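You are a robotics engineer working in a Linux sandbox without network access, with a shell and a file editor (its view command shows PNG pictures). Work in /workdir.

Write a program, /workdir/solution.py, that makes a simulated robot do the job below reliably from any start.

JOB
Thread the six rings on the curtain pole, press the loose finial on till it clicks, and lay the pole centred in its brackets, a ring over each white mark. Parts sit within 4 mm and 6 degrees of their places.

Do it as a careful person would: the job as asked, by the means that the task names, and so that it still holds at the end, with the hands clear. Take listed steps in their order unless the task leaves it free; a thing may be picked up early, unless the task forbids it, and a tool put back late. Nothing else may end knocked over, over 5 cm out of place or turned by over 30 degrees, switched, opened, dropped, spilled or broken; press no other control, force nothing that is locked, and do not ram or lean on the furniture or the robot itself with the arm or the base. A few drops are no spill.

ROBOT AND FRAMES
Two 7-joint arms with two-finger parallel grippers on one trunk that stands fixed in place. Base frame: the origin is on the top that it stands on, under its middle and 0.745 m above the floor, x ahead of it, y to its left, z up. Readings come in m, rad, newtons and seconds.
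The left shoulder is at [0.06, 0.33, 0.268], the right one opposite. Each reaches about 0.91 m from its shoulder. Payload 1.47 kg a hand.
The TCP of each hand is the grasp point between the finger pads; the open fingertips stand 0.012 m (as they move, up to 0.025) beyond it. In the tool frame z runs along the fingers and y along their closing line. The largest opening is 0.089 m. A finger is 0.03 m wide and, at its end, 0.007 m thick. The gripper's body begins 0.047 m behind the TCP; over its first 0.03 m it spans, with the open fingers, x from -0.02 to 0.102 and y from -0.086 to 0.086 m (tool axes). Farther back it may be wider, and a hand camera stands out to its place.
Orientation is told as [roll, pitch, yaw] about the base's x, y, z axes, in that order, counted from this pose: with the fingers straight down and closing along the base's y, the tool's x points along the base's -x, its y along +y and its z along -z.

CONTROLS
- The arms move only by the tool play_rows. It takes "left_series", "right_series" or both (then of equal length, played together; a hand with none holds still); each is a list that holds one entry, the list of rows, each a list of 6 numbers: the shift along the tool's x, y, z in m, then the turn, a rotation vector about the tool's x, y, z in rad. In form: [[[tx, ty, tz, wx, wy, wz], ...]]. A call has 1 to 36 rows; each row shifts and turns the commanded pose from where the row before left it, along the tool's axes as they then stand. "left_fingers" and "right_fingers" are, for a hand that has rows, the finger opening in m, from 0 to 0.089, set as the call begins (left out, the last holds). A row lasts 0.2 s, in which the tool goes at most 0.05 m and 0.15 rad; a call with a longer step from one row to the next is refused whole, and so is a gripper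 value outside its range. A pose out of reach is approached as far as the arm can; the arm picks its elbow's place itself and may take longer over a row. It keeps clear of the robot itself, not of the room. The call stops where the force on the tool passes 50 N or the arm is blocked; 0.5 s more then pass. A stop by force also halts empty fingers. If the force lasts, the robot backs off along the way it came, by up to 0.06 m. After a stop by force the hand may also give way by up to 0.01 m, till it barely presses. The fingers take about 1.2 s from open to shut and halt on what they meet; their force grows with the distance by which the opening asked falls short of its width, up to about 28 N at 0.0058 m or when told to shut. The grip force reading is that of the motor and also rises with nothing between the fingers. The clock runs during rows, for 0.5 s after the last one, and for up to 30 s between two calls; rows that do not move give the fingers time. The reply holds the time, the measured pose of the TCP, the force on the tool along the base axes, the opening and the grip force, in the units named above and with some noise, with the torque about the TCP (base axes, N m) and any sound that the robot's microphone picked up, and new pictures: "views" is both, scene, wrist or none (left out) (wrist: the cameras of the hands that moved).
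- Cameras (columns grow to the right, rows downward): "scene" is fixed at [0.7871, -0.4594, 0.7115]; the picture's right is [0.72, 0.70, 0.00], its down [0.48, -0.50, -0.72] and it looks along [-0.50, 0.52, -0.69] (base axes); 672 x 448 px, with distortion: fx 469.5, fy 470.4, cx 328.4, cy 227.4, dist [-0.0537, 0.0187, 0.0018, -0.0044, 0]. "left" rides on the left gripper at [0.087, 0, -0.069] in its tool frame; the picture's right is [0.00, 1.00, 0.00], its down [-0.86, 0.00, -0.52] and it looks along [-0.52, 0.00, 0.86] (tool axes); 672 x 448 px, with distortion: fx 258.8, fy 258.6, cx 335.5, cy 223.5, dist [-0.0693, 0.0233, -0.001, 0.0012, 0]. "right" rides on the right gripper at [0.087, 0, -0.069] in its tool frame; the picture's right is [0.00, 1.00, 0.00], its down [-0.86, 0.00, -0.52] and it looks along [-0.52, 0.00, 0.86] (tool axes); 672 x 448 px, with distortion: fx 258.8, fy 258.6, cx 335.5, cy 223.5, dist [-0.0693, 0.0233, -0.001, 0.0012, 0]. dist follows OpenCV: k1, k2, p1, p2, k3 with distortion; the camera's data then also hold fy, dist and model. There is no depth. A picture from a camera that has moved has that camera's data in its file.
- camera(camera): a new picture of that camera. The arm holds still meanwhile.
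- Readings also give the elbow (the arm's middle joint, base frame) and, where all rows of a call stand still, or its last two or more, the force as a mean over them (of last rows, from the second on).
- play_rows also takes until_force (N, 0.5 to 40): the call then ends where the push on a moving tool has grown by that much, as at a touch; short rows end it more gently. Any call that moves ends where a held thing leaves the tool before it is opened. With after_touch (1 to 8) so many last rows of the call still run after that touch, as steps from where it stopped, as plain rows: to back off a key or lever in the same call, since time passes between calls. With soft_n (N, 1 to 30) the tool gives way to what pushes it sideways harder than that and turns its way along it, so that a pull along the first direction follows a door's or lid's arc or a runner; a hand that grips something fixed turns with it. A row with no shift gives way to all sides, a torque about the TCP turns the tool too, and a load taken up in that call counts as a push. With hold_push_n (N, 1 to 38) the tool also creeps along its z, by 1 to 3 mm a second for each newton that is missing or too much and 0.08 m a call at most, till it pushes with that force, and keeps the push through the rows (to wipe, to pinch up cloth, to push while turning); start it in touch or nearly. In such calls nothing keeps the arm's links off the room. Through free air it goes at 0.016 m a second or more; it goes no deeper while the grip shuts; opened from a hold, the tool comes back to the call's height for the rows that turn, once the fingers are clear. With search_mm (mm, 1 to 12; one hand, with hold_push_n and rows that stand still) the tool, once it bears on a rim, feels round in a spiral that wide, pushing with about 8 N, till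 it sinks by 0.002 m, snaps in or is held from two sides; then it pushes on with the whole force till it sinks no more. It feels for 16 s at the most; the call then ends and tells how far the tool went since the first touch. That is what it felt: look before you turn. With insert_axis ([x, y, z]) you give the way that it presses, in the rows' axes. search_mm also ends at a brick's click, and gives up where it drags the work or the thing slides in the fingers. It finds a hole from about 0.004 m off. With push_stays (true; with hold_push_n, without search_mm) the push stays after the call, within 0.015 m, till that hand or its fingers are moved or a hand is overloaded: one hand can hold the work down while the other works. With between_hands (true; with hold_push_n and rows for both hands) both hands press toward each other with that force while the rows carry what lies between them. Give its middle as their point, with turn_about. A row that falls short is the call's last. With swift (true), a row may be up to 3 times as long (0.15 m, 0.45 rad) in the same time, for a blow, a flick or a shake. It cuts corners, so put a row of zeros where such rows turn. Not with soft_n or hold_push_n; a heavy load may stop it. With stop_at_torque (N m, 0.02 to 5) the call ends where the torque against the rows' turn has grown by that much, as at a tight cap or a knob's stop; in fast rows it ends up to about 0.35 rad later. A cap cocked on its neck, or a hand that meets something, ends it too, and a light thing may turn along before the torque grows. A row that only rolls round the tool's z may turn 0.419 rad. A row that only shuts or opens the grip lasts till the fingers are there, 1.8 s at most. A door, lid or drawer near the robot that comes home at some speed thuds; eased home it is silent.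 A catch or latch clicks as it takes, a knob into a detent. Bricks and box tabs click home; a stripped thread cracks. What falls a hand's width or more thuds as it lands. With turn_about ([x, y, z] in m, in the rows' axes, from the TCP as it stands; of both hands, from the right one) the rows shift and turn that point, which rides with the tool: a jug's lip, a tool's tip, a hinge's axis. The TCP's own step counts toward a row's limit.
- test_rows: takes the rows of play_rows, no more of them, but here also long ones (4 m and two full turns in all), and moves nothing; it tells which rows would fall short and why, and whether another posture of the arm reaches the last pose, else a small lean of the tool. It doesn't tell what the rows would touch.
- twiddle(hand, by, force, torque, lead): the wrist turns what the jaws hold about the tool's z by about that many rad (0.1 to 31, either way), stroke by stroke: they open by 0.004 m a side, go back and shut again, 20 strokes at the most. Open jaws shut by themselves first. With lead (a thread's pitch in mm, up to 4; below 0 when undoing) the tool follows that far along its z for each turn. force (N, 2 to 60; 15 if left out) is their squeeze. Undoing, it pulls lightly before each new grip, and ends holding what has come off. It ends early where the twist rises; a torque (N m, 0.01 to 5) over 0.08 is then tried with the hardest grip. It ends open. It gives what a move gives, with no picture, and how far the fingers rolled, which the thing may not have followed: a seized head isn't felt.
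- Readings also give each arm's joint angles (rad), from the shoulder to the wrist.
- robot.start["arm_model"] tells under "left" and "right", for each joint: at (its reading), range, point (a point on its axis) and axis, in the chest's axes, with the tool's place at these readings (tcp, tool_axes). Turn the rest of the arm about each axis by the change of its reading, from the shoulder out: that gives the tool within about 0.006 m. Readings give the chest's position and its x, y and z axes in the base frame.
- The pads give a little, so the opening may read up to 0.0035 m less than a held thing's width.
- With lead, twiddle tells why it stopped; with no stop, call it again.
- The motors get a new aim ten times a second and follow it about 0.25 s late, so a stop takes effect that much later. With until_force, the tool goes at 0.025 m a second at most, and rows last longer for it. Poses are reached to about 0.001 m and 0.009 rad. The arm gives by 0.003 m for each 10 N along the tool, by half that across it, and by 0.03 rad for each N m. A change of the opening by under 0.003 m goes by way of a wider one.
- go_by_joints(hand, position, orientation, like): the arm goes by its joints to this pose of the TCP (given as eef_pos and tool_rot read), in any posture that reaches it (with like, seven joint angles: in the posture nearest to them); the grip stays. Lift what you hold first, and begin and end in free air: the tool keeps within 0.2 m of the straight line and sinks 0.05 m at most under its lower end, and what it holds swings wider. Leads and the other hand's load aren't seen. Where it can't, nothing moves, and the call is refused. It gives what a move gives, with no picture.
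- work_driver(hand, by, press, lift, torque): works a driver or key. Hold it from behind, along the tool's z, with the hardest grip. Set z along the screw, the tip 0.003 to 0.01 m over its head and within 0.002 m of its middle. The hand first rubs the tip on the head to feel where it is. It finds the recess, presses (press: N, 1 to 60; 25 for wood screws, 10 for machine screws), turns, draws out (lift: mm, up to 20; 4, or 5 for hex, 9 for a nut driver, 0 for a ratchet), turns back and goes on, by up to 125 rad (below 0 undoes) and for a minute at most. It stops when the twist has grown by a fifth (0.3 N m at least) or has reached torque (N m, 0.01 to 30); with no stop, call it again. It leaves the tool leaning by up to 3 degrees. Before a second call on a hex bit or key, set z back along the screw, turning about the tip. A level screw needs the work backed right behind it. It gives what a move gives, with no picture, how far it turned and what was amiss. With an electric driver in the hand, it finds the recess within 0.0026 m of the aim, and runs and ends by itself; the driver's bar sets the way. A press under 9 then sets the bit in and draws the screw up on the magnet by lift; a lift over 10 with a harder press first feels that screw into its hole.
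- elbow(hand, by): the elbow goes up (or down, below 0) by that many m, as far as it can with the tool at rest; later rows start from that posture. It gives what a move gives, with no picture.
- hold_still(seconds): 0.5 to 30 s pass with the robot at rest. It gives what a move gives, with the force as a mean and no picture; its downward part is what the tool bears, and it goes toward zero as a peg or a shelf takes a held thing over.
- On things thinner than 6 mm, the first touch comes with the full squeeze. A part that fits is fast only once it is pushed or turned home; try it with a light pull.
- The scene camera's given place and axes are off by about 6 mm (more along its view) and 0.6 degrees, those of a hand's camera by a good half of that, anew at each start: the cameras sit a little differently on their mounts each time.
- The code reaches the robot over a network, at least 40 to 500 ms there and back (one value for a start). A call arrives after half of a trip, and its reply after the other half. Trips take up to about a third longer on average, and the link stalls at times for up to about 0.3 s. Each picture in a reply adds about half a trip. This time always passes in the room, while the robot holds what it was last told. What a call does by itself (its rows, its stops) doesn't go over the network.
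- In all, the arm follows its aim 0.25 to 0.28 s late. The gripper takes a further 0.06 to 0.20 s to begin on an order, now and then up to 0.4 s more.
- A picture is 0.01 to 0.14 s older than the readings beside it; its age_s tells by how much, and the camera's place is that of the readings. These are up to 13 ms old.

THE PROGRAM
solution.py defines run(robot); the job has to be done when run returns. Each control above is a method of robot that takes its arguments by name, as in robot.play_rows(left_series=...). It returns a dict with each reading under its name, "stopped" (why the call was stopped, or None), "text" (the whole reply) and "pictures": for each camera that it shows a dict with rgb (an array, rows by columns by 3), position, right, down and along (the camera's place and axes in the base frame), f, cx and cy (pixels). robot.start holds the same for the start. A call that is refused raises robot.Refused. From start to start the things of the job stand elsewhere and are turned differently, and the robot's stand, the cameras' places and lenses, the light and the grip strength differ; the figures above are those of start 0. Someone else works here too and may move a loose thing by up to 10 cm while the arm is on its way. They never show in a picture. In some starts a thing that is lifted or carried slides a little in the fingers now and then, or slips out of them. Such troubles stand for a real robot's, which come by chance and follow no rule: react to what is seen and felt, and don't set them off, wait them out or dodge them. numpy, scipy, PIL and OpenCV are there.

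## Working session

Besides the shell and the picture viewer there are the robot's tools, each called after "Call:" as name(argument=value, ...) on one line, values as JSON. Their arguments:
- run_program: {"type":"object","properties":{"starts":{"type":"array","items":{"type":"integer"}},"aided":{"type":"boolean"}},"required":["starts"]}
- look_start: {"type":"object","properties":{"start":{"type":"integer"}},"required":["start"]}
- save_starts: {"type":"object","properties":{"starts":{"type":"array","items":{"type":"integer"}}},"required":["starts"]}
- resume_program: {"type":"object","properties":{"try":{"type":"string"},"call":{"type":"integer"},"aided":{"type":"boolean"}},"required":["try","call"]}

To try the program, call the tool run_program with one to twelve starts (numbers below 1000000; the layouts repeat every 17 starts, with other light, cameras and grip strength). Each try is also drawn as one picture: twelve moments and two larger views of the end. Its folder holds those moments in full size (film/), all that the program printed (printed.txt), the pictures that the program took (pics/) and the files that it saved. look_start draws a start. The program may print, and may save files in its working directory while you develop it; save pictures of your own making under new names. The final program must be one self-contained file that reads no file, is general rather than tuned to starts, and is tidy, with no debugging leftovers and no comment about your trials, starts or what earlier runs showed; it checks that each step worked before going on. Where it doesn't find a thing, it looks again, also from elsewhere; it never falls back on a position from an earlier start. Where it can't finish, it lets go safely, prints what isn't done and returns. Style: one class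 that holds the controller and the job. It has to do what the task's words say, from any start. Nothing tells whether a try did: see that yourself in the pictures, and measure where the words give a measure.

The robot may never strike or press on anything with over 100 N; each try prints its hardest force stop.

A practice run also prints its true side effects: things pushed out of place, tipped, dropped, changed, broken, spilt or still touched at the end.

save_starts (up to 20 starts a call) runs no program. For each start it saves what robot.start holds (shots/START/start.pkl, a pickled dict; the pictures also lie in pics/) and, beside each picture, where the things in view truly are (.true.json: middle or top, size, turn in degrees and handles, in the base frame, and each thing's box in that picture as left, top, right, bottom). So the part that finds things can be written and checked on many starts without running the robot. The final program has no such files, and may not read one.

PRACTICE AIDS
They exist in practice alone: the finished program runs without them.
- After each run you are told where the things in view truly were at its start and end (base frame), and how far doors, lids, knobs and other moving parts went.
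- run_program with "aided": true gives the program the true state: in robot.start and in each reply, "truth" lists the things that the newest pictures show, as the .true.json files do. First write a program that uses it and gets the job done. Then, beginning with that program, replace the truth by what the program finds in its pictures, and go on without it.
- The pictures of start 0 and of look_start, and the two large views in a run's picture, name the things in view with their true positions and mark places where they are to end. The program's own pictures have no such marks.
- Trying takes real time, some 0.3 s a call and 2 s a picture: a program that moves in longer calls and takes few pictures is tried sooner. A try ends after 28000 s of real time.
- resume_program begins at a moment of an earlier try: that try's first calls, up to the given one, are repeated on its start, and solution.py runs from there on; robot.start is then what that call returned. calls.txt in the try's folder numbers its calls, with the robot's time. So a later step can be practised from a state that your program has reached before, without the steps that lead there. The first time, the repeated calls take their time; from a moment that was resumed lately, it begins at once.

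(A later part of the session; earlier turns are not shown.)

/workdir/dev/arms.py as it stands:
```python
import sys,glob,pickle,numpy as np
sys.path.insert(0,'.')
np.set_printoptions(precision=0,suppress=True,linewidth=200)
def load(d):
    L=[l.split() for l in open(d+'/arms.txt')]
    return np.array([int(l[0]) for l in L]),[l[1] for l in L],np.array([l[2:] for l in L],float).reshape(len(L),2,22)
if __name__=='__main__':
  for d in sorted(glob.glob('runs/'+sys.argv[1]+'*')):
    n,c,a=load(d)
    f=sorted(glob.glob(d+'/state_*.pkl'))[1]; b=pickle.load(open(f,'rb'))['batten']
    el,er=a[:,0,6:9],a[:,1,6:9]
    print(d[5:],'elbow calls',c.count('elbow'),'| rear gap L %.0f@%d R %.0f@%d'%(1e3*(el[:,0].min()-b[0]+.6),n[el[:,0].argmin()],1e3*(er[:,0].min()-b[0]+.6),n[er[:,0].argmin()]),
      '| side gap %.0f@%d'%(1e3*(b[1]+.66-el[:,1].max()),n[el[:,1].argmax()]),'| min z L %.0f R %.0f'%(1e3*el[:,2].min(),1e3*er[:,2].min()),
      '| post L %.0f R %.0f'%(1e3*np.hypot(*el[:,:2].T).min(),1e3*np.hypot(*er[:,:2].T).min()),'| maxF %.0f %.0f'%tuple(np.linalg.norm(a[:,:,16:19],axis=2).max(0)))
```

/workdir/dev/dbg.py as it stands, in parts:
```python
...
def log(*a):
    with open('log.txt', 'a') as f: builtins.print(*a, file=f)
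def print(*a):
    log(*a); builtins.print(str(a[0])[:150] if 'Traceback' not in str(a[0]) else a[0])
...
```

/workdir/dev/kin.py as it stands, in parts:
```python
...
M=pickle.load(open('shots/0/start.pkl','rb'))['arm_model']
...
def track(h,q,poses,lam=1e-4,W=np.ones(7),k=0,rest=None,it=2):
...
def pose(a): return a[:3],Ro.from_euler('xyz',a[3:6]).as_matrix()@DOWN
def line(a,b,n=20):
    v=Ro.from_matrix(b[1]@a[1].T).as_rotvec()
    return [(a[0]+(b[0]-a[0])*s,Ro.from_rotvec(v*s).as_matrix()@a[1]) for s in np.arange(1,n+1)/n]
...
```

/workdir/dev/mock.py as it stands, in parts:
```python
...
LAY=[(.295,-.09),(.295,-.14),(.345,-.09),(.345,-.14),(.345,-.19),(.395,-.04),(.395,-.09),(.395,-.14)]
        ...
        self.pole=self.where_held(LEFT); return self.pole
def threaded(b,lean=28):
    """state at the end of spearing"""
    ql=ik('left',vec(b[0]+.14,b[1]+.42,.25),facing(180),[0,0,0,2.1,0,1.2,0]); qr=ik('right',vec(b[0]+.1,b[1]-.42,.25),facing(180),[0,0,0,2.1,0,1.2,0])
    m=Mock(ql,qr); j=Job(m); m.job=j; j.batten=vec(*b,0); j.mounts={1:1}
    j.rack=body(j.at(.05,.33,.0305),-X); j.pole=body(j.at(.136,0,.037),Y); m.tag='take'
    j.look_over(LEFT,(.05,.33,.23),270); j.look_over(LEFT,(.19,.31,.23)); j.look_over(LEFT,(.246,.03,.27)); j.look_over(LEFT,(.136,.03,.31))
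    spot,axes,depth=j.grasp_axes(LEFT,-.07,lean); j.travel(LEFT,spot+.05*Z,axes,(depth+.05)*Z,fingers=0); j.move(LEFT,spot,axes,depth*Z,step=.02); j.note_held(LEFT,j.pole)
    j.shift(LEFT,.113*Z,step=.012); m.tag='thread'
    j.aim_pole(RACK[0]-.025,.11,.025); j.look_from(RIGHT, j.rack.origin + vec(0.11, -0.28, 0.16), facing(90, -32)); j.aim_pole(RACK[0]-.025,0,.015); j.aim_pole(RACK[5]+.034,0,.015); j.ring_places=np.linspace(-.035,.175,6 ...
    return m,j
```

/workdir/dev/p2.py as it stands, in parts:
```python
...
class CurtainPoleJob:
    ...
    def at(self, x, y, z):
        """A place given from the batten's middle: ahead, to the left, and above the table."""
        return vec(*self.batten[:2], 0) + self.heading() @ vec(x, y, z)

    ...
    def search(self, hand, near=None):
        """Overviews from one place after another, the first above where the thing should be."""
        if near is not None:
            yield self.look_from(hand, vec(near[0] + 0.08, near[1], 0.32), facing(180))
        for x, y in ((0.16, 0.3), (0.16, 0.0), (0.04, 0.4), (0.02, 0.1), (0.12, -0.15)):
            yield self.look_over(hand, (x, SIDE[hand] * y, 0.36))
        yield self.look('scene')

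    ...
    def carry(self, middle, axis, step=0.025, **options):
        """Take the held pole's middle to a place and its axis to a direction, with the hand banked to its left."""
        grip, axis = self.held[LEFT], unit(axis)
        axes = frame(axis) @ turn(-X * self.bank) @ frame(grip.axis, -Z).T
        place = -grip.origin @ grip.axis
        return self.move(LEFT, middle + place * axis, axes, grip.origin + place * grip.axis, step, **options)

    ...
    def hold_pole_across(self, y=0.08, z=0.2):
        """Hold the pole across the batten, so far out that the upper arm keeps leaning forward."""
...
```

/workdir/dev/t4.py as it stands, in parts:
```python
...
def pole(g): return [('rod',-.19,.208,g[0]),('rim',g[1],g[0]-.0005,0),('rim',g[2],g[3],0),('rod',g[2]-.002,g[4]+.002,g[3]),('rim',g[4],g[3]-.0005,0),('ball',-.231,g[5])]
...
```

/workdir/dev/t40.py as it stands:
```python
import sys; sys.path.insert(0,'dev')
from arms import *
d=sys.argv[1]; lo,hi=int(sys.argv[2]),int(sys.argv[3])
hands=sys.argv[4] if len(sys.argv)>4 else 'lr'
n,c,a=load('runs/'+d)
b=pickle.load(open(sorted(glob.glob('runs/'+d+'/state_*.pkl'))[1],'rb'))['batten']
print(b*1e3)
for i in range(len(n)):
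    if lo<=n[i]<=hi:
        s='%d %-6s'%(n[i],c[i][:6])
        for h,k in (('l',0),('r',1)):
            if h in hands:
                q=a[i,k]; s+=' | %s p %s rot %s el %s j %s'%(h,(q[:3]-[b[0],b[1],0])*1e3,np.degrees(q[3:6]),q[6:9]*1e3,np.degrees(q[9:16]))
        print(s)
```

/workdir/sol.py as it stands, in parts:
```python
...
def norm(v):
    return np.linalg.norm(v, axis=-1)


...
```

View /workdir/tmp/a.png

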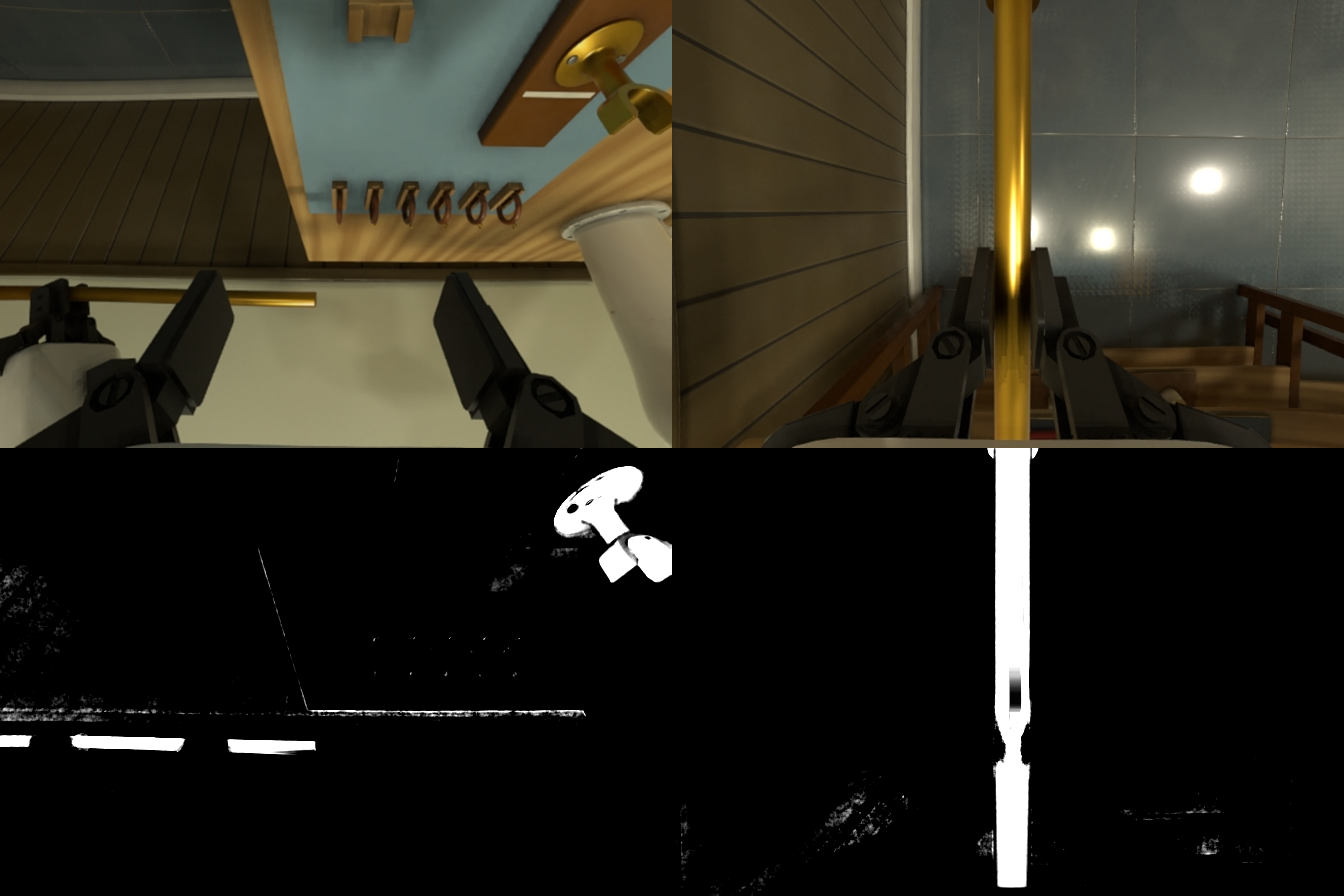

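```bash
cd /workdir && python3 - <<'E'
import re,glob,numpy as np
np.set_printoptions(precision=1,suppress=True)
for f in sorted(glob.glob('runs/0[23]*/log.txt')):
    for l in open(f):
        m=re.search(r'held pole tip moved \[([^\]]*)\](?: err \[([^\]]*)\])?.*yaw ([-0-9.]+)',l)
        if m:
            v=np.array(m.group(1).split(),float); y=np.radians(float(m.group(3))); ax=np.array([np.cos(y),np.sin(y),0])
            if abs(v@ax)>3.5 or np.abs(v).max()>7: print(f[5:16],'axial %.1f'%(v@ax),l.strip()[:150])
E
```

```text
025_start20 axial -22.4 [75 119s]  held pole tip moved [22.4  0.7 -0.2] err [23.2  0.5  0.2] tilt 89.8/90 yaw 180.0/-91.0 0.70
025_start20 axial 4.6 [78 122s]  held pole tip moved [-4.6 -0.3  1. ] err [18.6  0.3  0.5] tilt 90.2/90 yaw -179.9/-88.0 0.78
025_start20 axial 10.0 [84 129s]  held pole tip moved [-10.   -0.3  -0.4] err [ 8.1 -0.3  1.2] tilt 89.8/90 yaw -179.9/-90.0 0.76
025_start20 axial 7.4 [90 138s]  held pole tip moved [-7.4  0.7 -1.2] err [ 0.6 -0.1  0.4] tilt 90.5/90 yaw -180.0/-88.0 0.76
025_start20 axial -6.2 [209 336s]  held pole tip moved [ -1.7  -6.2 -65.8] err [-1.3 -0.1 -0.4] tilt 102.8/103 yaw 90.2/-131.0 0.69
025_start22 axial 0.5 [73 122s]  held pole tip moved [ -0.5  -0.6 -13.1] err [ 2.  -0.8 -1.1] tilt 91.8/92 yaw 179.8/-80.0 0.67
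025_start22 axial -0.3 [173 290s]  held pole tip moved [  1.4  -0.3 -22.6] err [-0.1 -0.2  0.9] tilt 94.5/94 yaw 89.6/-160.0 0.64
025_start24 axial -0.1 [171 255s]  held pole tip moved [ -0.8  -0.1 -25.7] err [ 0.3 -0.5  0.9] tilt 94.6/95 yaw 90.1/-158.0 0.67
025_start25 axial 4.0 [232 312s]  held pole tip moved [-0.6  4.  -0.6] err [-2.3  3.1 -1.4] tilt 90.0/90 yaw 90.4/179.0 0.60
025_start28 axial 11.4 [156 301s]  held pole tip moved [ -0.3  11.4 -60.3] err [ 0.2 16.2 -2.9] tilt 101.2/101 yaw 90.0/-133.0 0.50
025_start28 axial -16.1 [159 305s]  held pole tip moved [ -0.1 -16.1  -3. ] err [0.  0.1 0.2] tilt 90.6/91 yaw 89.9/-176.0 0.72
025_start29 axial 0.8 [130 177s]  held pole tip moved [ -1.1  -0.8 -16.4] err [-0.3 -1.4  2.3] tilt 93.9/93 yaw -90.1/18.0 0.29
025_start31 axial -1.1 [84 140s]  held pole tip moved [  1.1   1.5 -15.1] err [ 1.5  0.6 -0.2] tilt 92.4/92 yaw 179.3/-78.0 0.71
025_start31 axial 1.7 [140 236s]  held pole tip moved [  0.2  -1.7 -14.3] err [-0.1 -0.3  2.9] tilt 93.1/92 yaw -90.4/12.0 0.32
025_start31 axial -1.1 [171 293s]  held pole tip moved [ -0.9  -1.1 -11.6] err [-0.  -0.4 -0.3] tilt 91.8/92 yaw 90.0/-171.0 0.69
025_start31 axial -0.7 [203 347s]  held pole tip moved [  0.9  -0.7 -17.3] err [-0.5  0.1  0.2] tilt 93.3/93 yaw 89.1/-164.0 0.66
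025_start33 axial -4.9 [87 123s]  held pole tip moved [ 4.9  0.3 -1.4] err [ 0.9 -0.1 -0.8] tilt 90.3/90 yaw 179.7/-89.0 0.80
025_start33 axial -2.5 [159 232s]  held pole tip moved [ -1.2  -2.5 -41.3] err [-0.8  0.5  0.1] tilt 98.0/98 yaw 90.0/-145.0 0.65
025_start33 axial -5.4 [186 271s]  held pole tip moved [ -0.4  -5.4 -60.9] err [-0.7 -0.3 -0.1] tilt 102.0/102 yaw 90.0/-134.0 0.66
027_start34 axial -0.6 [174 251s]  held pole tip moved [ -1.7  -0.6 -20.8] err [-1.6 -0.  -0.7] tilt 93.4/93 yaw 89.6/-160.0 0.64
027_start35 axial -0.4 [205 344s]  held pole tip moved [ -0.5   0.4 -16.1] err [ 0.3 -0.   0.3] tilt 93.0/93 yaw -89.9/15.0 0.33
027_start35 axial -1.6 [293 516s]  held pole tip moved [ -0.1   1.6 -33.8] err [ 0.2 -0.2  1.9] tilt 96.9/96 yaw -89.8/30.0 0.33
027_start38 axial -0.9 [217 363s]  held pole tip moved [ -0.2  -0.9 -10.2] err [-0.3 -0.  -0.1] tilt 91.8/92 yaw 89.8/-171.0 0.67
027_start40 axial -0.4 [140 204s]  held pole tip moved [ -0.4   0.4 -10. ] err [-0.3  0.4 -0.2] tilt 91.6/92 yaw -89.9/8.0 0.32
027_start40 axial -14.9 [167 249s]  held pole tip moved [ -0.2 -14.9 -91.2] err [-1.1 -0.9 -0.1] tilt 107.9/108 yaw 89.7/-122.0 0.64
027_start40 axial 0.2 [195 292s]  held pole tip moved [ -0.1   0.2 -11.5] err [-1.1 -1.1 -0.1] tilt 92.2/92 yaw 89.9/-169.0 0.66
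027_start41 axial 0.1 [76 132s]  held pole tip moved [ -0.1   0.  -17.7] err [ 0.  -0.4  0.7] tilt 93.5/93 yaw -179.8/-72.0 0.78
027_start41 axial -1.6 [170 304s]  held pole tip moved [ -0.7  -1.6 -21.8] err [ 0.4 -0.4  0.9] tilt 94.1/94 yaw 90.0/-160.0 0.66
027_start42 axial -1.2 [208 348s]  held pole tip moved [ -0.4  -1.2 -27.2] err [-0.3 -0.4  0.5] tilt 94.9/95 yaw 90.0/-156.0 0.70
028_start40 axial -0.0 [140 206s]  held pole tip moved [ -0.3   0.  -10.4] err [-0.3 -0.  -1. ] tilt 91.7/92 yaw -89.9/9.0 0.33
029_start40 axial -0.7 [140 206s]  held pole tip moved [ -0.8   0.7 -10.1] err [-0.1  0.8 -0. ] tilt 91.8/92 yaw -90.1/9.0 0.33
033_start49 axial -1.1 [171 245s]  held pole tip moved [ 15.8  -1.9 -23. ] err [ 0.6 -0.5  0.3] tilt 94.3/94 yaw 87.1/-12.0 0.64
033_start51 axial -0.8 [76 132s]  held pole tip moved [  0.8  -0.3 -10.6] err [ 1.2 -0.4  0.2] tilt 92.1/92 yaw 179.7/-71.0 0.65
033_start54 axial -0.0 [143 270s]  held pole tip moved [ -6.7   0.2 -11.6] err [0.4 0.2 0.7] tilt 92.3/92 yaw -91.5/174.0 0.32
033_start54 axial -1.4 [201 377s]  held pole tip moved [ 31.7  -4.8 -40.9] err [ 1.8 -0.6  1. ] tilt 98.0/98 yaw 83.9/-22.0 0.67
033_start60 axial 0.4 [77 131s]  held pole tip moved [ -0.4   0.1 -17.4] err [ 0.5 -0.2  0.2] tilt 93.0/93 yaw -179.8/-75.0 0.68
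033_start60 axial 0.3 [86 143s]  held pole tip moved [ -0.3   0.2 -11.8] err [ 0.3 -0.2  1. ] tilt 92.1/92 yaw -179.8/-78.0 0.75
033_start61 axial -0.0 [170 258s]  held pole tip moved [ 7.5 -0.1 -9.8] err [1.4 0.2 1.2] tilt 91.7/92 yaw 89.5/-4.0 0.65
034_start46 axial -31.3 [75 107s]  held pole tip moved [31.3  0.4 -0. ] err [32.1  0.2  0.7] tilt 90.0/90 yaw 180.0/-90.0 0.68
034_start46 axial 6.2 [78 109s]  held pole tip moved [-6.2 -0.6  0.8] err [25.9 -0.1  1.2] tilt 89.9/90 yaw -180.0/-90.0 0.77
034_start46 axial 22.9 [85 115s]  held pole tip moved [-22.9   0.6  36.8] err [ 0.9 -0.6  0.5] tilt 82.9/83 yaw 179.5/-123.0 0.74
034_start46 axial -3.2 [92 124s]  held pole tip moved [ 3.2  0.5 41.1] err [ 1.5 -0.8  1.1] tilt 81.6/82 yaw -179.9/-126.0 0.77
034_start46 axial -5.0 [101 134s]  held pole tip moved [ 5.   0.7 54.4] err [ 0.2 -0.   0.7] tilt 78.9/79 yaw 180.0/-133.0 0.76
034_start48 axial 0.8 [220 309s]  held pole tip moved [ -7.4  -0.6 -12.1] err [ 0.9 -0.6  1.4] tilt 92.6/92 yaw -91.9/174.0 0.28
034_start58 axial 0.0 [75 104s]  held pole tip moved [ -0.   -0.  -12.3] err [1.3 0.2 0.6] tilt 92.2/92 yaw 179.7/-79.0 0.66
034_start58 axial 0.7 [178 249s]  held pole tip moved [ 14.9   0.1 -18.7] err [1.2 0.1 0.1] tilt 92.2/92 yaw 87.6/-7.0 0.65
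034_start60 axial 0.0 [87 149s]  held pole tip moved [  0.   -0.2 -11.8] err [ 1.  -0.7  1. ] tilt 91.7/92 yaw -179.5/-79.0 0.74
034_start60 axial -3.8 [180 319s]  held pole tip moved [  8.4  -4.  -13.8] err [ 0.4 -0.5  0.8] tilt 91.4/92 yaw 88.8/-4.0 0.62
034_start64 axial 0.2 [74 117s]  held pole tip moved [ -0.2  -1.2 -11.4] err [ 0.8 -0.7  0.6] tilt 91.8/92 yaw 179.6/-81.0 0.70
034_start64 axial 0.2 [185 288s]  held pole tip moved [-25.7   2.  -37.7] err [ 0.6 -0.   0.7] tilt 97.5/97 yaw -94.9/160.0 0.34
034_start65 axial -2.0 [192 266s]  held pole tip moved [ 27.   -4.3 -37.6] err [ 0.4 -0.4 -0.2] tilt 97.0/97 yaw 85.1/-20.0 0.65
034_start66 axial -2.8 [175 271s]  held pole tip moved [  9.7  -3.  -16.6] err [ 0.1 -2.  -0.6] tilt 91.9/92 yaw 89.0/-5.0 0.64
034_start68 axial -2.0 [186 269s]  held pole tip moved [ 14.2  -2.6 -20.4] err [-0.3 -0.5  0.2] tilt 93.6/94 yaw 87.6/-10.0 0.67
```

```bash
cd /workdir && cat > dev/t46.py <<'E'
import sys; sys.path.insert(0,'dev')
from kin import *
np.set_printoptions(precision=0,suppress=True,linewidth=200)
print(np.degrees(M['left']['range']).T)
for d in sorted(glob.glob('runs/034*')):
    n,c,a=load(d)
    L=open(d+'/log.txt').read().split('\n'); k=[int(l[1:].split()[0]) for l in L if 'threaded' in l][0]
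    print(d)
    cnt=0
    for i in range(list(n).index(k),len(n)):
        A,B=a[i-1,0],a[i,0]
        if np.linalg.norm(A[:3]-B[:3])>.01:
            q=track('left',A[9:16],line(pose(A),pose(B)))[-1]
            print('  ',n[i],B[:3]*1e3,np.degrees(A[9:16]),'->',np.degrees(B[9:16]),'model',np.degrees(q)); cnt+=1
            if cnt==3: break
E
python3 dev/t46.py
```

```text
[[-175. -116. -175.   -3. -175.  -95. -175.]
 [ 175.  118.  175.  181.  175.  178.  175.]]
runs/034_start46
   216 [531. 238.  90.] [ 35.  16. -19. 148.  16. -11.   2.] -> [ 63.  10. -47. 148.  16.  -2.   2.] model [ 63.  10. -47. 148.  16.  -2.   2.]
   218 [558. 114. 152.] [ 63.  10. -47. 148.  16.  -2.   2.] -> [ 93.  19. -67. 132.  14.  16.  18.] model [ 93.  18. -67. 132.  13.  16.  19.]
   220 [586. -11. 213.] [ 89.  16. -63. 132.   5.  16.  25.] -> [ 86.  27. -55. 107.   9.  34.  32.] model [ 86.  27. -56. 107.  10.  34.  31.]
runs/034_start48
   125 [478. 190.  91.] [ 71.  15. -43. 154.  20.  -9.  10.] -> [109.  14. -81. 154.  25.  -0.   6.] model [109.  14. -81. 154.  26.  -1.   6.]
   127 [531.  64. 154.] [109.  11. -86. 155.  -2.  -1.  27.] -> [ 99.  19. -67. 131.   5.  19.  32.] model [ 99.  19. -67. 131.   5.  19.  32.]
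   129 [583. -61. 216.] [ 94.  15. -62. 131.  -5.  19.  39.] -> [ 80.  30. -47.  98.   7.  39.  37.] model [ 81.  30. -48.  98.   7.  39.  37.]
runs/034_start51
   126 [477. 241.  86.] [ 50.  11. -30. 158.  17. -14.   4.] -> [105.  10. -81. 156.  42.  -3. -16.] model [106.  10. -81. 156.  42.  -3. -16.]
   128 [528. 115. 150.] [106.   6. -99. 156. -39.  -3.  47.] -> [ 133.  -13. -107.  133.  -56.   28.   71.] model [ 96.   8. -69. 137. -16.  16.  43.]
   130 [585. -12. 211.] [ 142.   -8. -116.  134.  -49.   24.   66.] -> [ 166.  -31. -118.  103.  -59.   53.   73.] model [ 169.  -29. -123.  103.  -56.   50.   71.]
runs/034_start58
   123 [529. 240.  90.] [ 39.  16. -24. 148.   9.  -7.   8.] -> [ 59.   9. -46. 148.   4.   1.  12.] model [ 59.   9. -45. 148.   4.   1.  11.]
   124 [557. 115. 153.] [ 59.   9. -46. 148.   4.   1.  12.] -> [ 85.  14. -59. 132.  -1.  18.  29.] model [ 82.  13. -57. 132.  -3.  18.  31.]
   126 [584. -11. 217.] [ 68.  10. -44. 131. -14.  19.  39.] -> [ 69.  20. -36. 105.  -6.  37.  42.] model [ 70.  20. -37. 105.  -6.  37.  41.]
runs/034_start60
   126 [532. 140.  90.] [ 64.  23. -37. 140.  10.  -0.  23.] -> [ 74.  17. -48. 140.   5.   6.  25.] model [ 74.  16. -48. 140.   5.   6.  24.]
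   128 [559.  15. 153.] [ 61.  14. -39. 140. -15.   7.  40.] -> [ 66.  19. -33. 118. -11.  26.  46.] model [ 67.  19. -33. 118. -10.  26.  46.]
   130 [ 584. -110.  215.] [ 66.  19. -33. 118. -11.  26.  46.] -> [ 65.  32. -27.  86.  -5.  45.  48.] model [ 66.  32. -28.  86.  -5.  45.  47.]
runs/034_start62
   127 [532. 140.  86.] [ 65.  25. -36. 140.  17.  -3.  17.] -> [ 79.  19. -52. 141.  14.   4.  19.] model [ 79.  20. -52. 141.  14.   3.  18.]
   129 [557.  15. 149.] [ 72.  17. -48. 141.  -6.   3.  34.] -> [ 79.  22. -45. 120.  -4.  23.  42.] model [ 79.  22. -46. 120.  -3.  23.  42.]
   131 [ 585. -109.  208.] [ 69.  19. -36. 120. -14.  23.  49.] -> [ 67.  32. -28.  88.  -6.  43.  49.] model [ 67.  33. -29.  88.  -5.  43.  48.]
runs/034_start63
   124 [528. 240.  90.] [ 39.  16. -23. 148.  14. -10.   5.] -> [ 65.  10. -49. 149.  14.  -3.   4.] model [ 65.  10. -49. 149.  15.  -3.   4.]
   126 [554. 112. 151.] [ 65.  10. -49. 149.  14.  -3.   4.] -> [ 96.  20. -69. 133.  16.  16.  17.] model [ 95.  19. -68. 133.  13.  15.  20.]
   128 [581.  -9. 216.] [ 64.   9. -39. 133. -22.  16.  46.] -> [ 65.  18. -31. 108. -13.  34.  47.] model [ 66.  18. -32. 108. -12.  34.  47.]
runs/034_start64
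   122 [579. 190.  93.] [ 47.  25. -27. 133.  25.   1.  -0.] -> [ 61.  20. -41. 134.  23.   7.   1.] model [ 59.  19. -40. 134.  20.   7.   4.]
   124 [580.  65. 154.] [ 50.  17. -32. 135.   5.   6.  16.] -> [ 68.  18. -40. 121.  -4.  23.  35.] model [ 69.  19. -41. 121.  -3.  23.  34.]
   126 [586. -61. 219.] [ 68.  18. -40. 121.  -4.  23.  35.] -> [ 71.  27. -36.  96.  -1.  41.  42.] model [ 72.  27. -37.  96.  -1.  41.  42.]
runs/034_start65
   129 [477. 190.  89.] [ 72.  16. -44. 155.  16. -11.  14.] -> [108.  14. -80. 155.  23.  -1.   9.] model [108.  14. -80. 155.  23.  -1.   9.]
   131 [530.  65. 150.] [107.  11. -87. 155. -12.  -1.  35.] -> [ 95.  16. -64. 132.  -5.  18.  40.] model [ 97.  17. -65. 132.  -2.  18.  38.]
   133 [583. -60. 217.] [ 82.  11. -51. 131. -19.  19.  51.] -> [ 73.  27. -37.  98.  -3.  39.  43.] model [ 73.  27. -38.  98.  -2.  39.  43.]
runs/034_start66
   121 [580. 191.  90.] [ 43.  25. -24. 136.  10.  -4.  13.] -> [ 53.  18. -35. 136.   7.   3.  15.] model [ 53.  18. -35. 136.   8.   3.  14.]
   123 [581.  66. 151.] [ 37.  16. -23. 135. -21.   4.  37.] -> [ 50.  16. -22. 121. -23.  22.  50.] model [ 50.  16. -22. 121. -23.  22.  50.]
   124 [583. -60. 215.] [ 50.  16. -22. 121. -23.  22.  50.] -> [ 55.  23. -16.  98. -18.  40.  53.] model [ 55.  23. -17.  98. -18.  40.  53.]
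runs/034_start67
   119 [576. 291.  89.] [ 14.  20.  -4. 140.  22.  -8. -12.] -> [ 29.  13. -21. 140.  19.  -0.  -9.] model [ 29.  13. -21. 141.  19.  -0.  -9.]
   120 [579. 165. 152.] [ 29.  13. -21. 140.  19.  -0.  -9.] -> [ 74.  12. -55. 133.  -1.  14.  23.] model [ 72.  12. -53. 133.  -3.  14.  24.]
   122 [583.  40. 214.] [ 74.  12. -54. 133.  -1.  14.  23.] -> [ 82.  17. -52. 115.  -2.  30.  35.] model [ 83.  18. -53. 115.  -1.  30.  34.]
runs/034_start68
   127 [479. 241.  89.] [ 45.  11. -25. 158.  21. -15.   1.] -> [106.  12. -80. 155.  48.  -2. -20.] model [105.  11. -80. 155.  48.  -2. -20.]
   129 [530. 116. 152.] [111.   9. -93. 158.  10.  -4.  10.] -> [107.  18. -79. 137.  11.  16.  23.] model [108.  19. -80. 137.  13.  16.  21.]
   131 [586. -11. 212.] [105.  14. -77. 137.   0.  15.  31.] -> [ 87.  28. -56. 107.  10.  34.  31.] model [ 87.  28. -57. 107.  11.  34.  31.]
```

```bash
cd /workdir && cat > dev/t47.py <<'E'
import sys; sys.path.insert(0,'dev')
from mock import *
import t42
from multiprocessing import Pool
def f(a):
    b,lean=a
    try:
        m,j=threaded(b,lean)
        T=np.degrees([t[1] for t in m.trace if t[0]=='thread']); 
        m.tag='x'; j.hold_pole_across(); j.carry(j.at(0.1, 0.08, 0.2), j.pole.axis * (1, 1, 0))
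        U=np.degrees([t[1] for t in m.trace if t[0]=='x'])
        return '%s lean %2d thread: j4 %3.0f..%3.0f j6 %3.0f..%3.0f end %s | lift: j1 max %3.0f j2 min %3.0f j6 min %3.0f'%(b,lean,T[:,3].min(),T[:,3].max(),T[:,5].min(),T[:,5].max(),T[-1],U[:,0].max(),U[:,1].min(),U[:,5].min())
    except RuntimeError as e: return '%s lean %d %s'%(b,lean,e)
with Pool(4) as P: print('\n'.join(P.map(f,[(b,l) for b in LAY+[(.295,-.04),(.295,-.19),(.395,-.19)] for l in (0,8,14,20,28)])))
E
OMP_NUM_THREADS=1 python3 dev/t47.py
```

```text
(0.295, -0.09) lean  0 thread: j4  44..136 j6  31.. 79 end [ 19.  13.  -7. 136.   3.  31.  10.] | lift: j1 max  38 j2 min   7 j6 min  32
(0.295, -0.09) lean  8 thread: j4  67..144 j6  20.. 61 end [ 22.   9.  -9. 144.  -1.  20.  14.] | lift: j1 max  41 j2 min   2 j6 min  21
(0.295, -0.09) lean 14 thread: j4  78..149 j6  10.. 49 end [ 25.   8. -12. 149.  -8.  10.  20.] | lift: j1 max  44 j2 min  -0 j6 min  11
(0.295, -0.09) lean 20 thread: j4  88..153 j6   0.. 38 end [ 42.   8. -31. 153. -13.   0.  26.] | lift: j1 max  67 j2 min  -1 j6 min   1
(0.295, -0.09) lean 28 thread: j4  98..158 j6 -15.. 29 end [ 51.  12. -31. 158.  16. -15.   5.] | lift: j1 max 113 j2 min  -0 j6 min -14
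(0.295, -0.14) lean  0 thread: j4  34..133 j6  32.. 84 end [ 27.  15.  -8. 133.   4.  32.  15.] | lift: j1 max  45 j2 min   9 j6 min  33
(0.295, -0.14) lean  8 thread: j4  63..141 j6  21.. 63 end [ 32.  11. -12. 141.  -1.  21.  20.] | lift: j1 max  50 j2 min   4 j6 min  22
(0.295, -0.14) lean 14 thread: j4  75..146 j6  12.. 51 end [ 40.  10. -21. 146.  -6.  12.  26.] | lift: j1 max  60 j2 min   2 j6 min  13
(0.295, -0.14) lean 20 thread: j4  85..150 j6   2.. 41 end [ 57.  11. -37. 150.  -9.   2.  31.] | lift: j1 max  72 j2 min   2 j6 min   3
(0.295, -0.14) lean 28 thread: j4  95..155 j6 -11.. 31 end [ 70.  16. -42. 155.  19. -11.  12.] | lift: j1 max 110 j2 min   7 j6 min -10
(0.345, -0.09) lean 0 the left arm fell short
(0.345, -0.09) lean 8 the left arm fell short
(0.345, -0.09) lean 14 thread: j4  55..139 j6  13.. 59 end [ 27.  15. -15. 139.   3.  13.  11.] | lift: j1 max  49 j2 min   8 j6 min  14
(0.345, -0.09) lean 20 thread: j4  69..143 j6   3.. 46 end [ 34.  15. -21. 143.   4.   3.  11.] | lift: j1 max  62 j2 min   7 j6 min   4
(0.345, -0.09) lean 28 thread: j4  82..148 j6 -11.. 34 end [ 37.  17. -19. 148.  20. -11.  -1.] | lift: j1 max  97 j2 min   8 j6 min -10
(0.345, -0.14) lean 0 the left arm fell short
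(0.345, -0.14) lean  8 thread: j4  27..130 j6  24.. 78 end [ 27.  18. -10. 130.   1.  24.  17.] | lift: j1 max  46 j2 min  12 j6 min  25
(0.345, -0.14) lean 14 thread: j4  49..136 j6  15.. 62 end [ 37.  17. -19. 136.   3.  15.  17.] | lift: j1 max  58 j2 min  10 j6 min  16
(0.345, -0.14) lean 20 thread: j4  65..141 j6   5.. 48 end [ 46.  17. -27. 141.   4.   5.  18.] | lift: j1 max  66 j2 min  10 j6 min   6
(0.345, -0.14) lean 28 thread: j4  78..145 j6  -8.. 36 end [ 55.  20. -30. 145.  20.  -8.   7.] | lift: j1 max  95 j2 min  14 j6 min  -7
(0.345, -0.19) lean 0 the left arm fell short
(0.345, -0.19) lean 8 the left arm fell short
(0.345, -0.19) lean 14 thread: j4  38..132 j6  17.. 67 end [ 41.  19. -18. 132.  -0.  17.  25.] | lift: j1 max  59 j2 min  13 j6 min  18
(0.345, -0.19) lean 20 thread: j4  58..136 j6   8.. 51 end [ 54.  20. -29. 136.   4.   8.  25.] | lift: j1 max  67 j2 min  14 j6 min   9
(0.345, -0.19) lean 28 thread: j4  73..141 j6  -4.. 39 end [ 67.  24. -37. 141.  19.  -4.  16.] | lift: j1 max  90 j2 min  19 j6 min  -4
(0.395, -0.04) lean 0 the left arm fell short
(0.395, -0.04) lean 8 the left arm fell short
(0.395, -0.04) lean 14 the left arm fell short
(0.395, -0.04) lean 20 thread: j4  39..134 j6   6.. 59 end [ 19.  20. -12. 134.  13.   6.  -4.] | lift: j1 max  50 j2 min  10 j6 min   7
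(0.395, -0.04) lean 28 thread: j4  63..139 j6  -8.. 39 end [ 14.  20.  -5. 139.  25.  -8. -15.] | lift: j1 max  84 j2 min  11 j6 min  -7
(0.395, -0.09) lean 0 the left arm fell short
(0.395, -0.09) lean 8 the left arm fell short
(0.395, -0.09) lean 14 the left arm fell short
(0.395, -0.09) lean 20 thread: j4  32..133 j6   7.. 62 end [ 30.  21. -18. 133.  11.   7.   4.] | lift: j1 max  59 j2 min  13 j6 min   8
(0.395, -0.09) lean 28 thread: j4  60..138 j6  -6.. 40 end [ 31.  22. -16. 138.  24.  -6.  -6.] | lift: j1 max  81 j2 min  15 j6 min  -6
(0.395, -0.14) lean 0 the left arm fell short
(0.395, -0.14) lean 8 the left arm fell short
(0.395, -0.14) lean 14 the left arm fell short
(0.395, -0.14) lean 20 thread: j4  29..130 j6   9.. 63 end [ 37.  23. -20. 130.   6.   9.  14.] | lift: j1 max  61 j2 min  16 j6 min  10
(0.395, -0.14) lean 28 thread: j4  55..135 j6  -4.. 42 end [ 46.  25. -25. 135.  22.  -4.   3.] | lift: j1 max  83 j2 min  18 j6 min  -3
(0.295, -0.04) lean  0 thread: j4  48..138 j6  30.. 78 end [  9.  12.  -3. 138.   1.  30.   4.] | lift: j1 max  28 j2 min   6 j6 min  31
(0.295, -0.04) lean  8 thread: j4  69..145 j6  19.. 60 end [  6.   8.  -0. 145.  -2.  19.   7.] | lift: j1 max  25 j2 min   1 j6 min  20
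(0.295, -0.04) lean 14 thread: j4  80..150 j6   9.. 48 end [  7.   6.  -2. 150.  -6.   9.  11.] | lift: j1 max  25 j2 min  -2 j6 min  10
(0.295, -0.04) lean 20 thread: j4  89..155 j6  -1.. 37 end [ 22.   7. -18. 155.  -8.  -1.  13.] | lift: j1 max  44 j2 min  -4 j6 min  -0
(0.295, -0.04) lean 28 thread: j4  99..160 j6 -17.. 29 end [ 15.   9.  -4. 160.  17. -17.  -6.] | lift: j1 max 113 j2 min -10 j6 min -16
(0.295, -0.19) lean  0 thread: j4  26..129 j6  33.. 87 end [ 20.  17.   4. 129.  -2.  33.  26.] | lift: j1 max  40 j2 min  12 j6 min  34
(0.295, -0.19) lean  8 thread: j4  56..136 j6  23.. 66 end [ 40.  14. -15. 136.   0.  23.  26.] | lift: j1 max  57 j2 min   8 j6 min  24
(0.295, -0.19) lean 14 thread: j4  70..141 j6  14.. 55 end [ 50.  13. -24. 141.  -5.  14.  32.] | lift: j1 max  67 j2 min   6 j6 min  15
(0.295, -0.19) lean 20 thread: j4  80..146 j6   5.. 45 end [ 66.  15. -39. 146.  -6.   5.  35.] | lift: j1 max  75 j2 min   6 j6 min   6
(0.295, -0.19) lean 28 thread: j4  91..150 j6  -7.. 33 end [ 82.  21. -48. 150.  15.  -7.  23.] | lift: j1 max 107 j2 min  15 j6 min  -6
(0.395, -0.19) lean 0 the left arm fell short
(0.395, -0.19) lean 8 the left arm fell short
(0.395, -0.19) lean 14 the left arm fell short
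(0.395, -0.19) lean 20 the left arm fell short
(0.395, -0.19) lean 28 thread: j4  47..132 j6  -1.. 46 end [ 56.  28. -31. 132.  18.  -1.  14.] | lift: j1 max  77 j2 min  22 j6 min  -0
```

```bash
cd /workdir && python3 dev/t40.py 034_start62 18 50 l | grep -v camera | cut -c1-200;  python3 dev/t40.py 034_start60 36 48 l | grep -v camera | cut -c1-200
```

```text
[ 345. -190.    2.]
18 play_r | l p [ 74. 440. 280.] rot [  0.   0. 180.] el [  7. 351. 561.] j [ 17. -21.  -4. 130.  -1.  72.  14.]
20 play_r | l p [ 74. 440. 280.] rot [  0.   0. 180.] el [  7. 351. 561.] j [ 17. -21.  -4. 130.  -1.  72.  14.]
21 elbow  | l p [ 74. 440. 280.] rot [  0.   0. 180.] el [  7. 351. 561.] j [ 17. -21.  -4. 130.  -1.  72.  14.]
22 play_r | l p [ 74. 440. 280.] rot [  0.   0. 180.] el [  7. 351. 561.] j [ 17. -21.  -4. 130.  -1.  72.  14.]
23 play_r | l p [ 74. 440. 280.] rot [  0.   0. 180.] el [  7. 351. 561.] j [ 17. -21.  -4. 130.  -1.  72.  14.]
24 play_r | l p [ 38. 291. 263.] rot [  0.   0. 180.] el [ 31. 333. 563.] j [ 24. -16.  10. 127.   3.  68.  33.]
25 play_r | l p [  6. 147. 247.] rot [  -0.   -0. -180.] el [ 91. 289. 561.] j [ 31.   0.  21. 114.   0.  67.  52.]
26 play_r | l p [-33.  -1. 233.] rot [   0.    0. -180.] el [161. 206. 518.] j [ 43.  23.  26.  89. -10.  71.  71.]
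28 elbow  | l p [-33.  -1. 233.] rot [   0.    0. -180.] el [162. 207. 517.] j [ 43.  23.  26.  89. -10.  71.  71.]
29 play_r | l p [-23.   1. 197.] rot [ -0.   0. 135.] el [174. 206. 512.] j [ 37.  26.  32.  92. -15.  66.  28.]
30 elbow  | l p [-24.   1. 196.] rot [  0.   0. 136.] el [132. 187. 518.] j [62. 23.  1. 92. -1. 65. 19.]
31 play_r | l p [ 16. -32. 160.] rot [ 0. -0. 90.] el [176. 153. 477.] j [ 55.  35.   8.  80.  -5.  66. -26.]
33 play_r | l p [ 11.   9. 172.] rot [ -0. -10. 135.] el [171. 152. 476.] j [58. 35.  2. 77.  1. 78. 14.]
34 play_r | l p [ 42.  -1. 185.] rot [   0.  -20. -180.] el [204. 139. 448.] j [54. 43. -4. 62. 18. 88. 48.]
36 play_r | l p [ 12.  -9. 173.] rot [  -0.  -10. -135.] el [141. 169. 503.] j [ 67.  28. -12.  90.  18.  62.  93.]
37 play_r | l p [ 16.  33. 161.] rot [ -0.  -0. -90.] el [118. 169. 513.] j [ 77.  25. -23.  98.  11.  60. 141.]
39 elbow  | l p [ 16.  33. 161.] rot [ -0.  -0. -90.] el [118. 169. 513.] j [ 77.  25. -22.  98.  11.  60. 141.]
40 play_r | l p [103. 225. 194.] rot [   0.   -0. -135.] el [115. 273. 555.] j [ 61.   6. -25. 117.   3.  58.  80.]
41 play_r | l p [197. 421. 232.] rot [ -0.   0. 180.] el [129. 302. 554.] j [ 44.   5. -33. 111.   3.  64.   9.]
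42 play_r | l p [197. 421. 232.] rot [ -0.   0. 180.] el [129. 302. 554.] j [ 44.   5. -33. 111.   3.  64.   9.]
43 play_r | l p [ 40. 303. 253.] rot [ -0.  -0. 180.] el [ 55. 373. 561.] j [ 59. -17. -23. 129.  -7.  67.  40.]
45 play_r | l p [ 27. 253. 207.] rot [  -0.   -0. -135.] el [ 73. 336. 565.] j [ 55. -10. -14. 131.  -2.  59.  88.]
46 play_r | l p [ 47. 244. 161.] rot [  0.  -0. -90.] el [ 89. 309. 565.] j [ 51.  -3. -11. 131.  -1.  50. 130.]
48 play_r | l p [ 55. 258. 161.] rot [  -0.    0. -135.] el [ 92. 310. 564.] j [ 50.  -3. -12. 132.  -1.  51.  83.]
49 play_r | l p [101. 311. 163.] rot [  0.   0. 180.] el [102. 308. 563.] j [ 45.  -1. -17. 130.  -0.  51.  28.]
[ 345. -190.   -0.]
37 play_r | l p [ 14. -10. 172.] rot [  -0.  -10. -135.] el [144. 166. 503.] j [ 65.  28. -10.  89.  17.  62.  94.]
38 play_r | l p [ 16.  33. 160.] rot [  0.  -0. -90.] el [119. 174. 517.] j [ 76.  24. -20.  98.   9.  59. 142.]
40 play_r | l p [106. 225. 196.] rot [   0.   -0. -135.] el [116. 272. 551.] j [ 59.   6. -23. 116.   3.  58.  80.]
41 play_r | l p [196. 418. 231.] rot [ -0.   0. 180.] el [129. 302. 556.] j [ 42.   5. -31. 112.   2.  64.  10.]
42 play_r | l p [196. 417. 231.] rot [ -0.   0. 180.] el [129. 302. 556.] j [ 42.   5. -30. 112.   2.  64.  10.]
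43 play_r | l p [ 45. 301. 251.] rot [  0.  -0. 180.] el [ 55. 367. 563.] j [ 55. -16. -19. 128.  -6.  67.  38.]
45 play_r | l p [ 28. 254. 207.] rot [  -0.   -0. -135.] el [ 68. 338. 564.] j [ 52. -10. -11. 131.  -2.  59.  87.]
46 play_r | l p [ 47. 244. 162.] rot [  0.  -0. -90.] el [ 93. 304. 561.] j [ 48.  -3.  -8. 131.  -0.  51. 130.]
48 play_r | l p [ 57. 260. 162.] rot [   0.   -0. -135.] el [ 94. 310. 564.] j [ 46.  -3.  -9. 132.  -0.  51.  82.]
```

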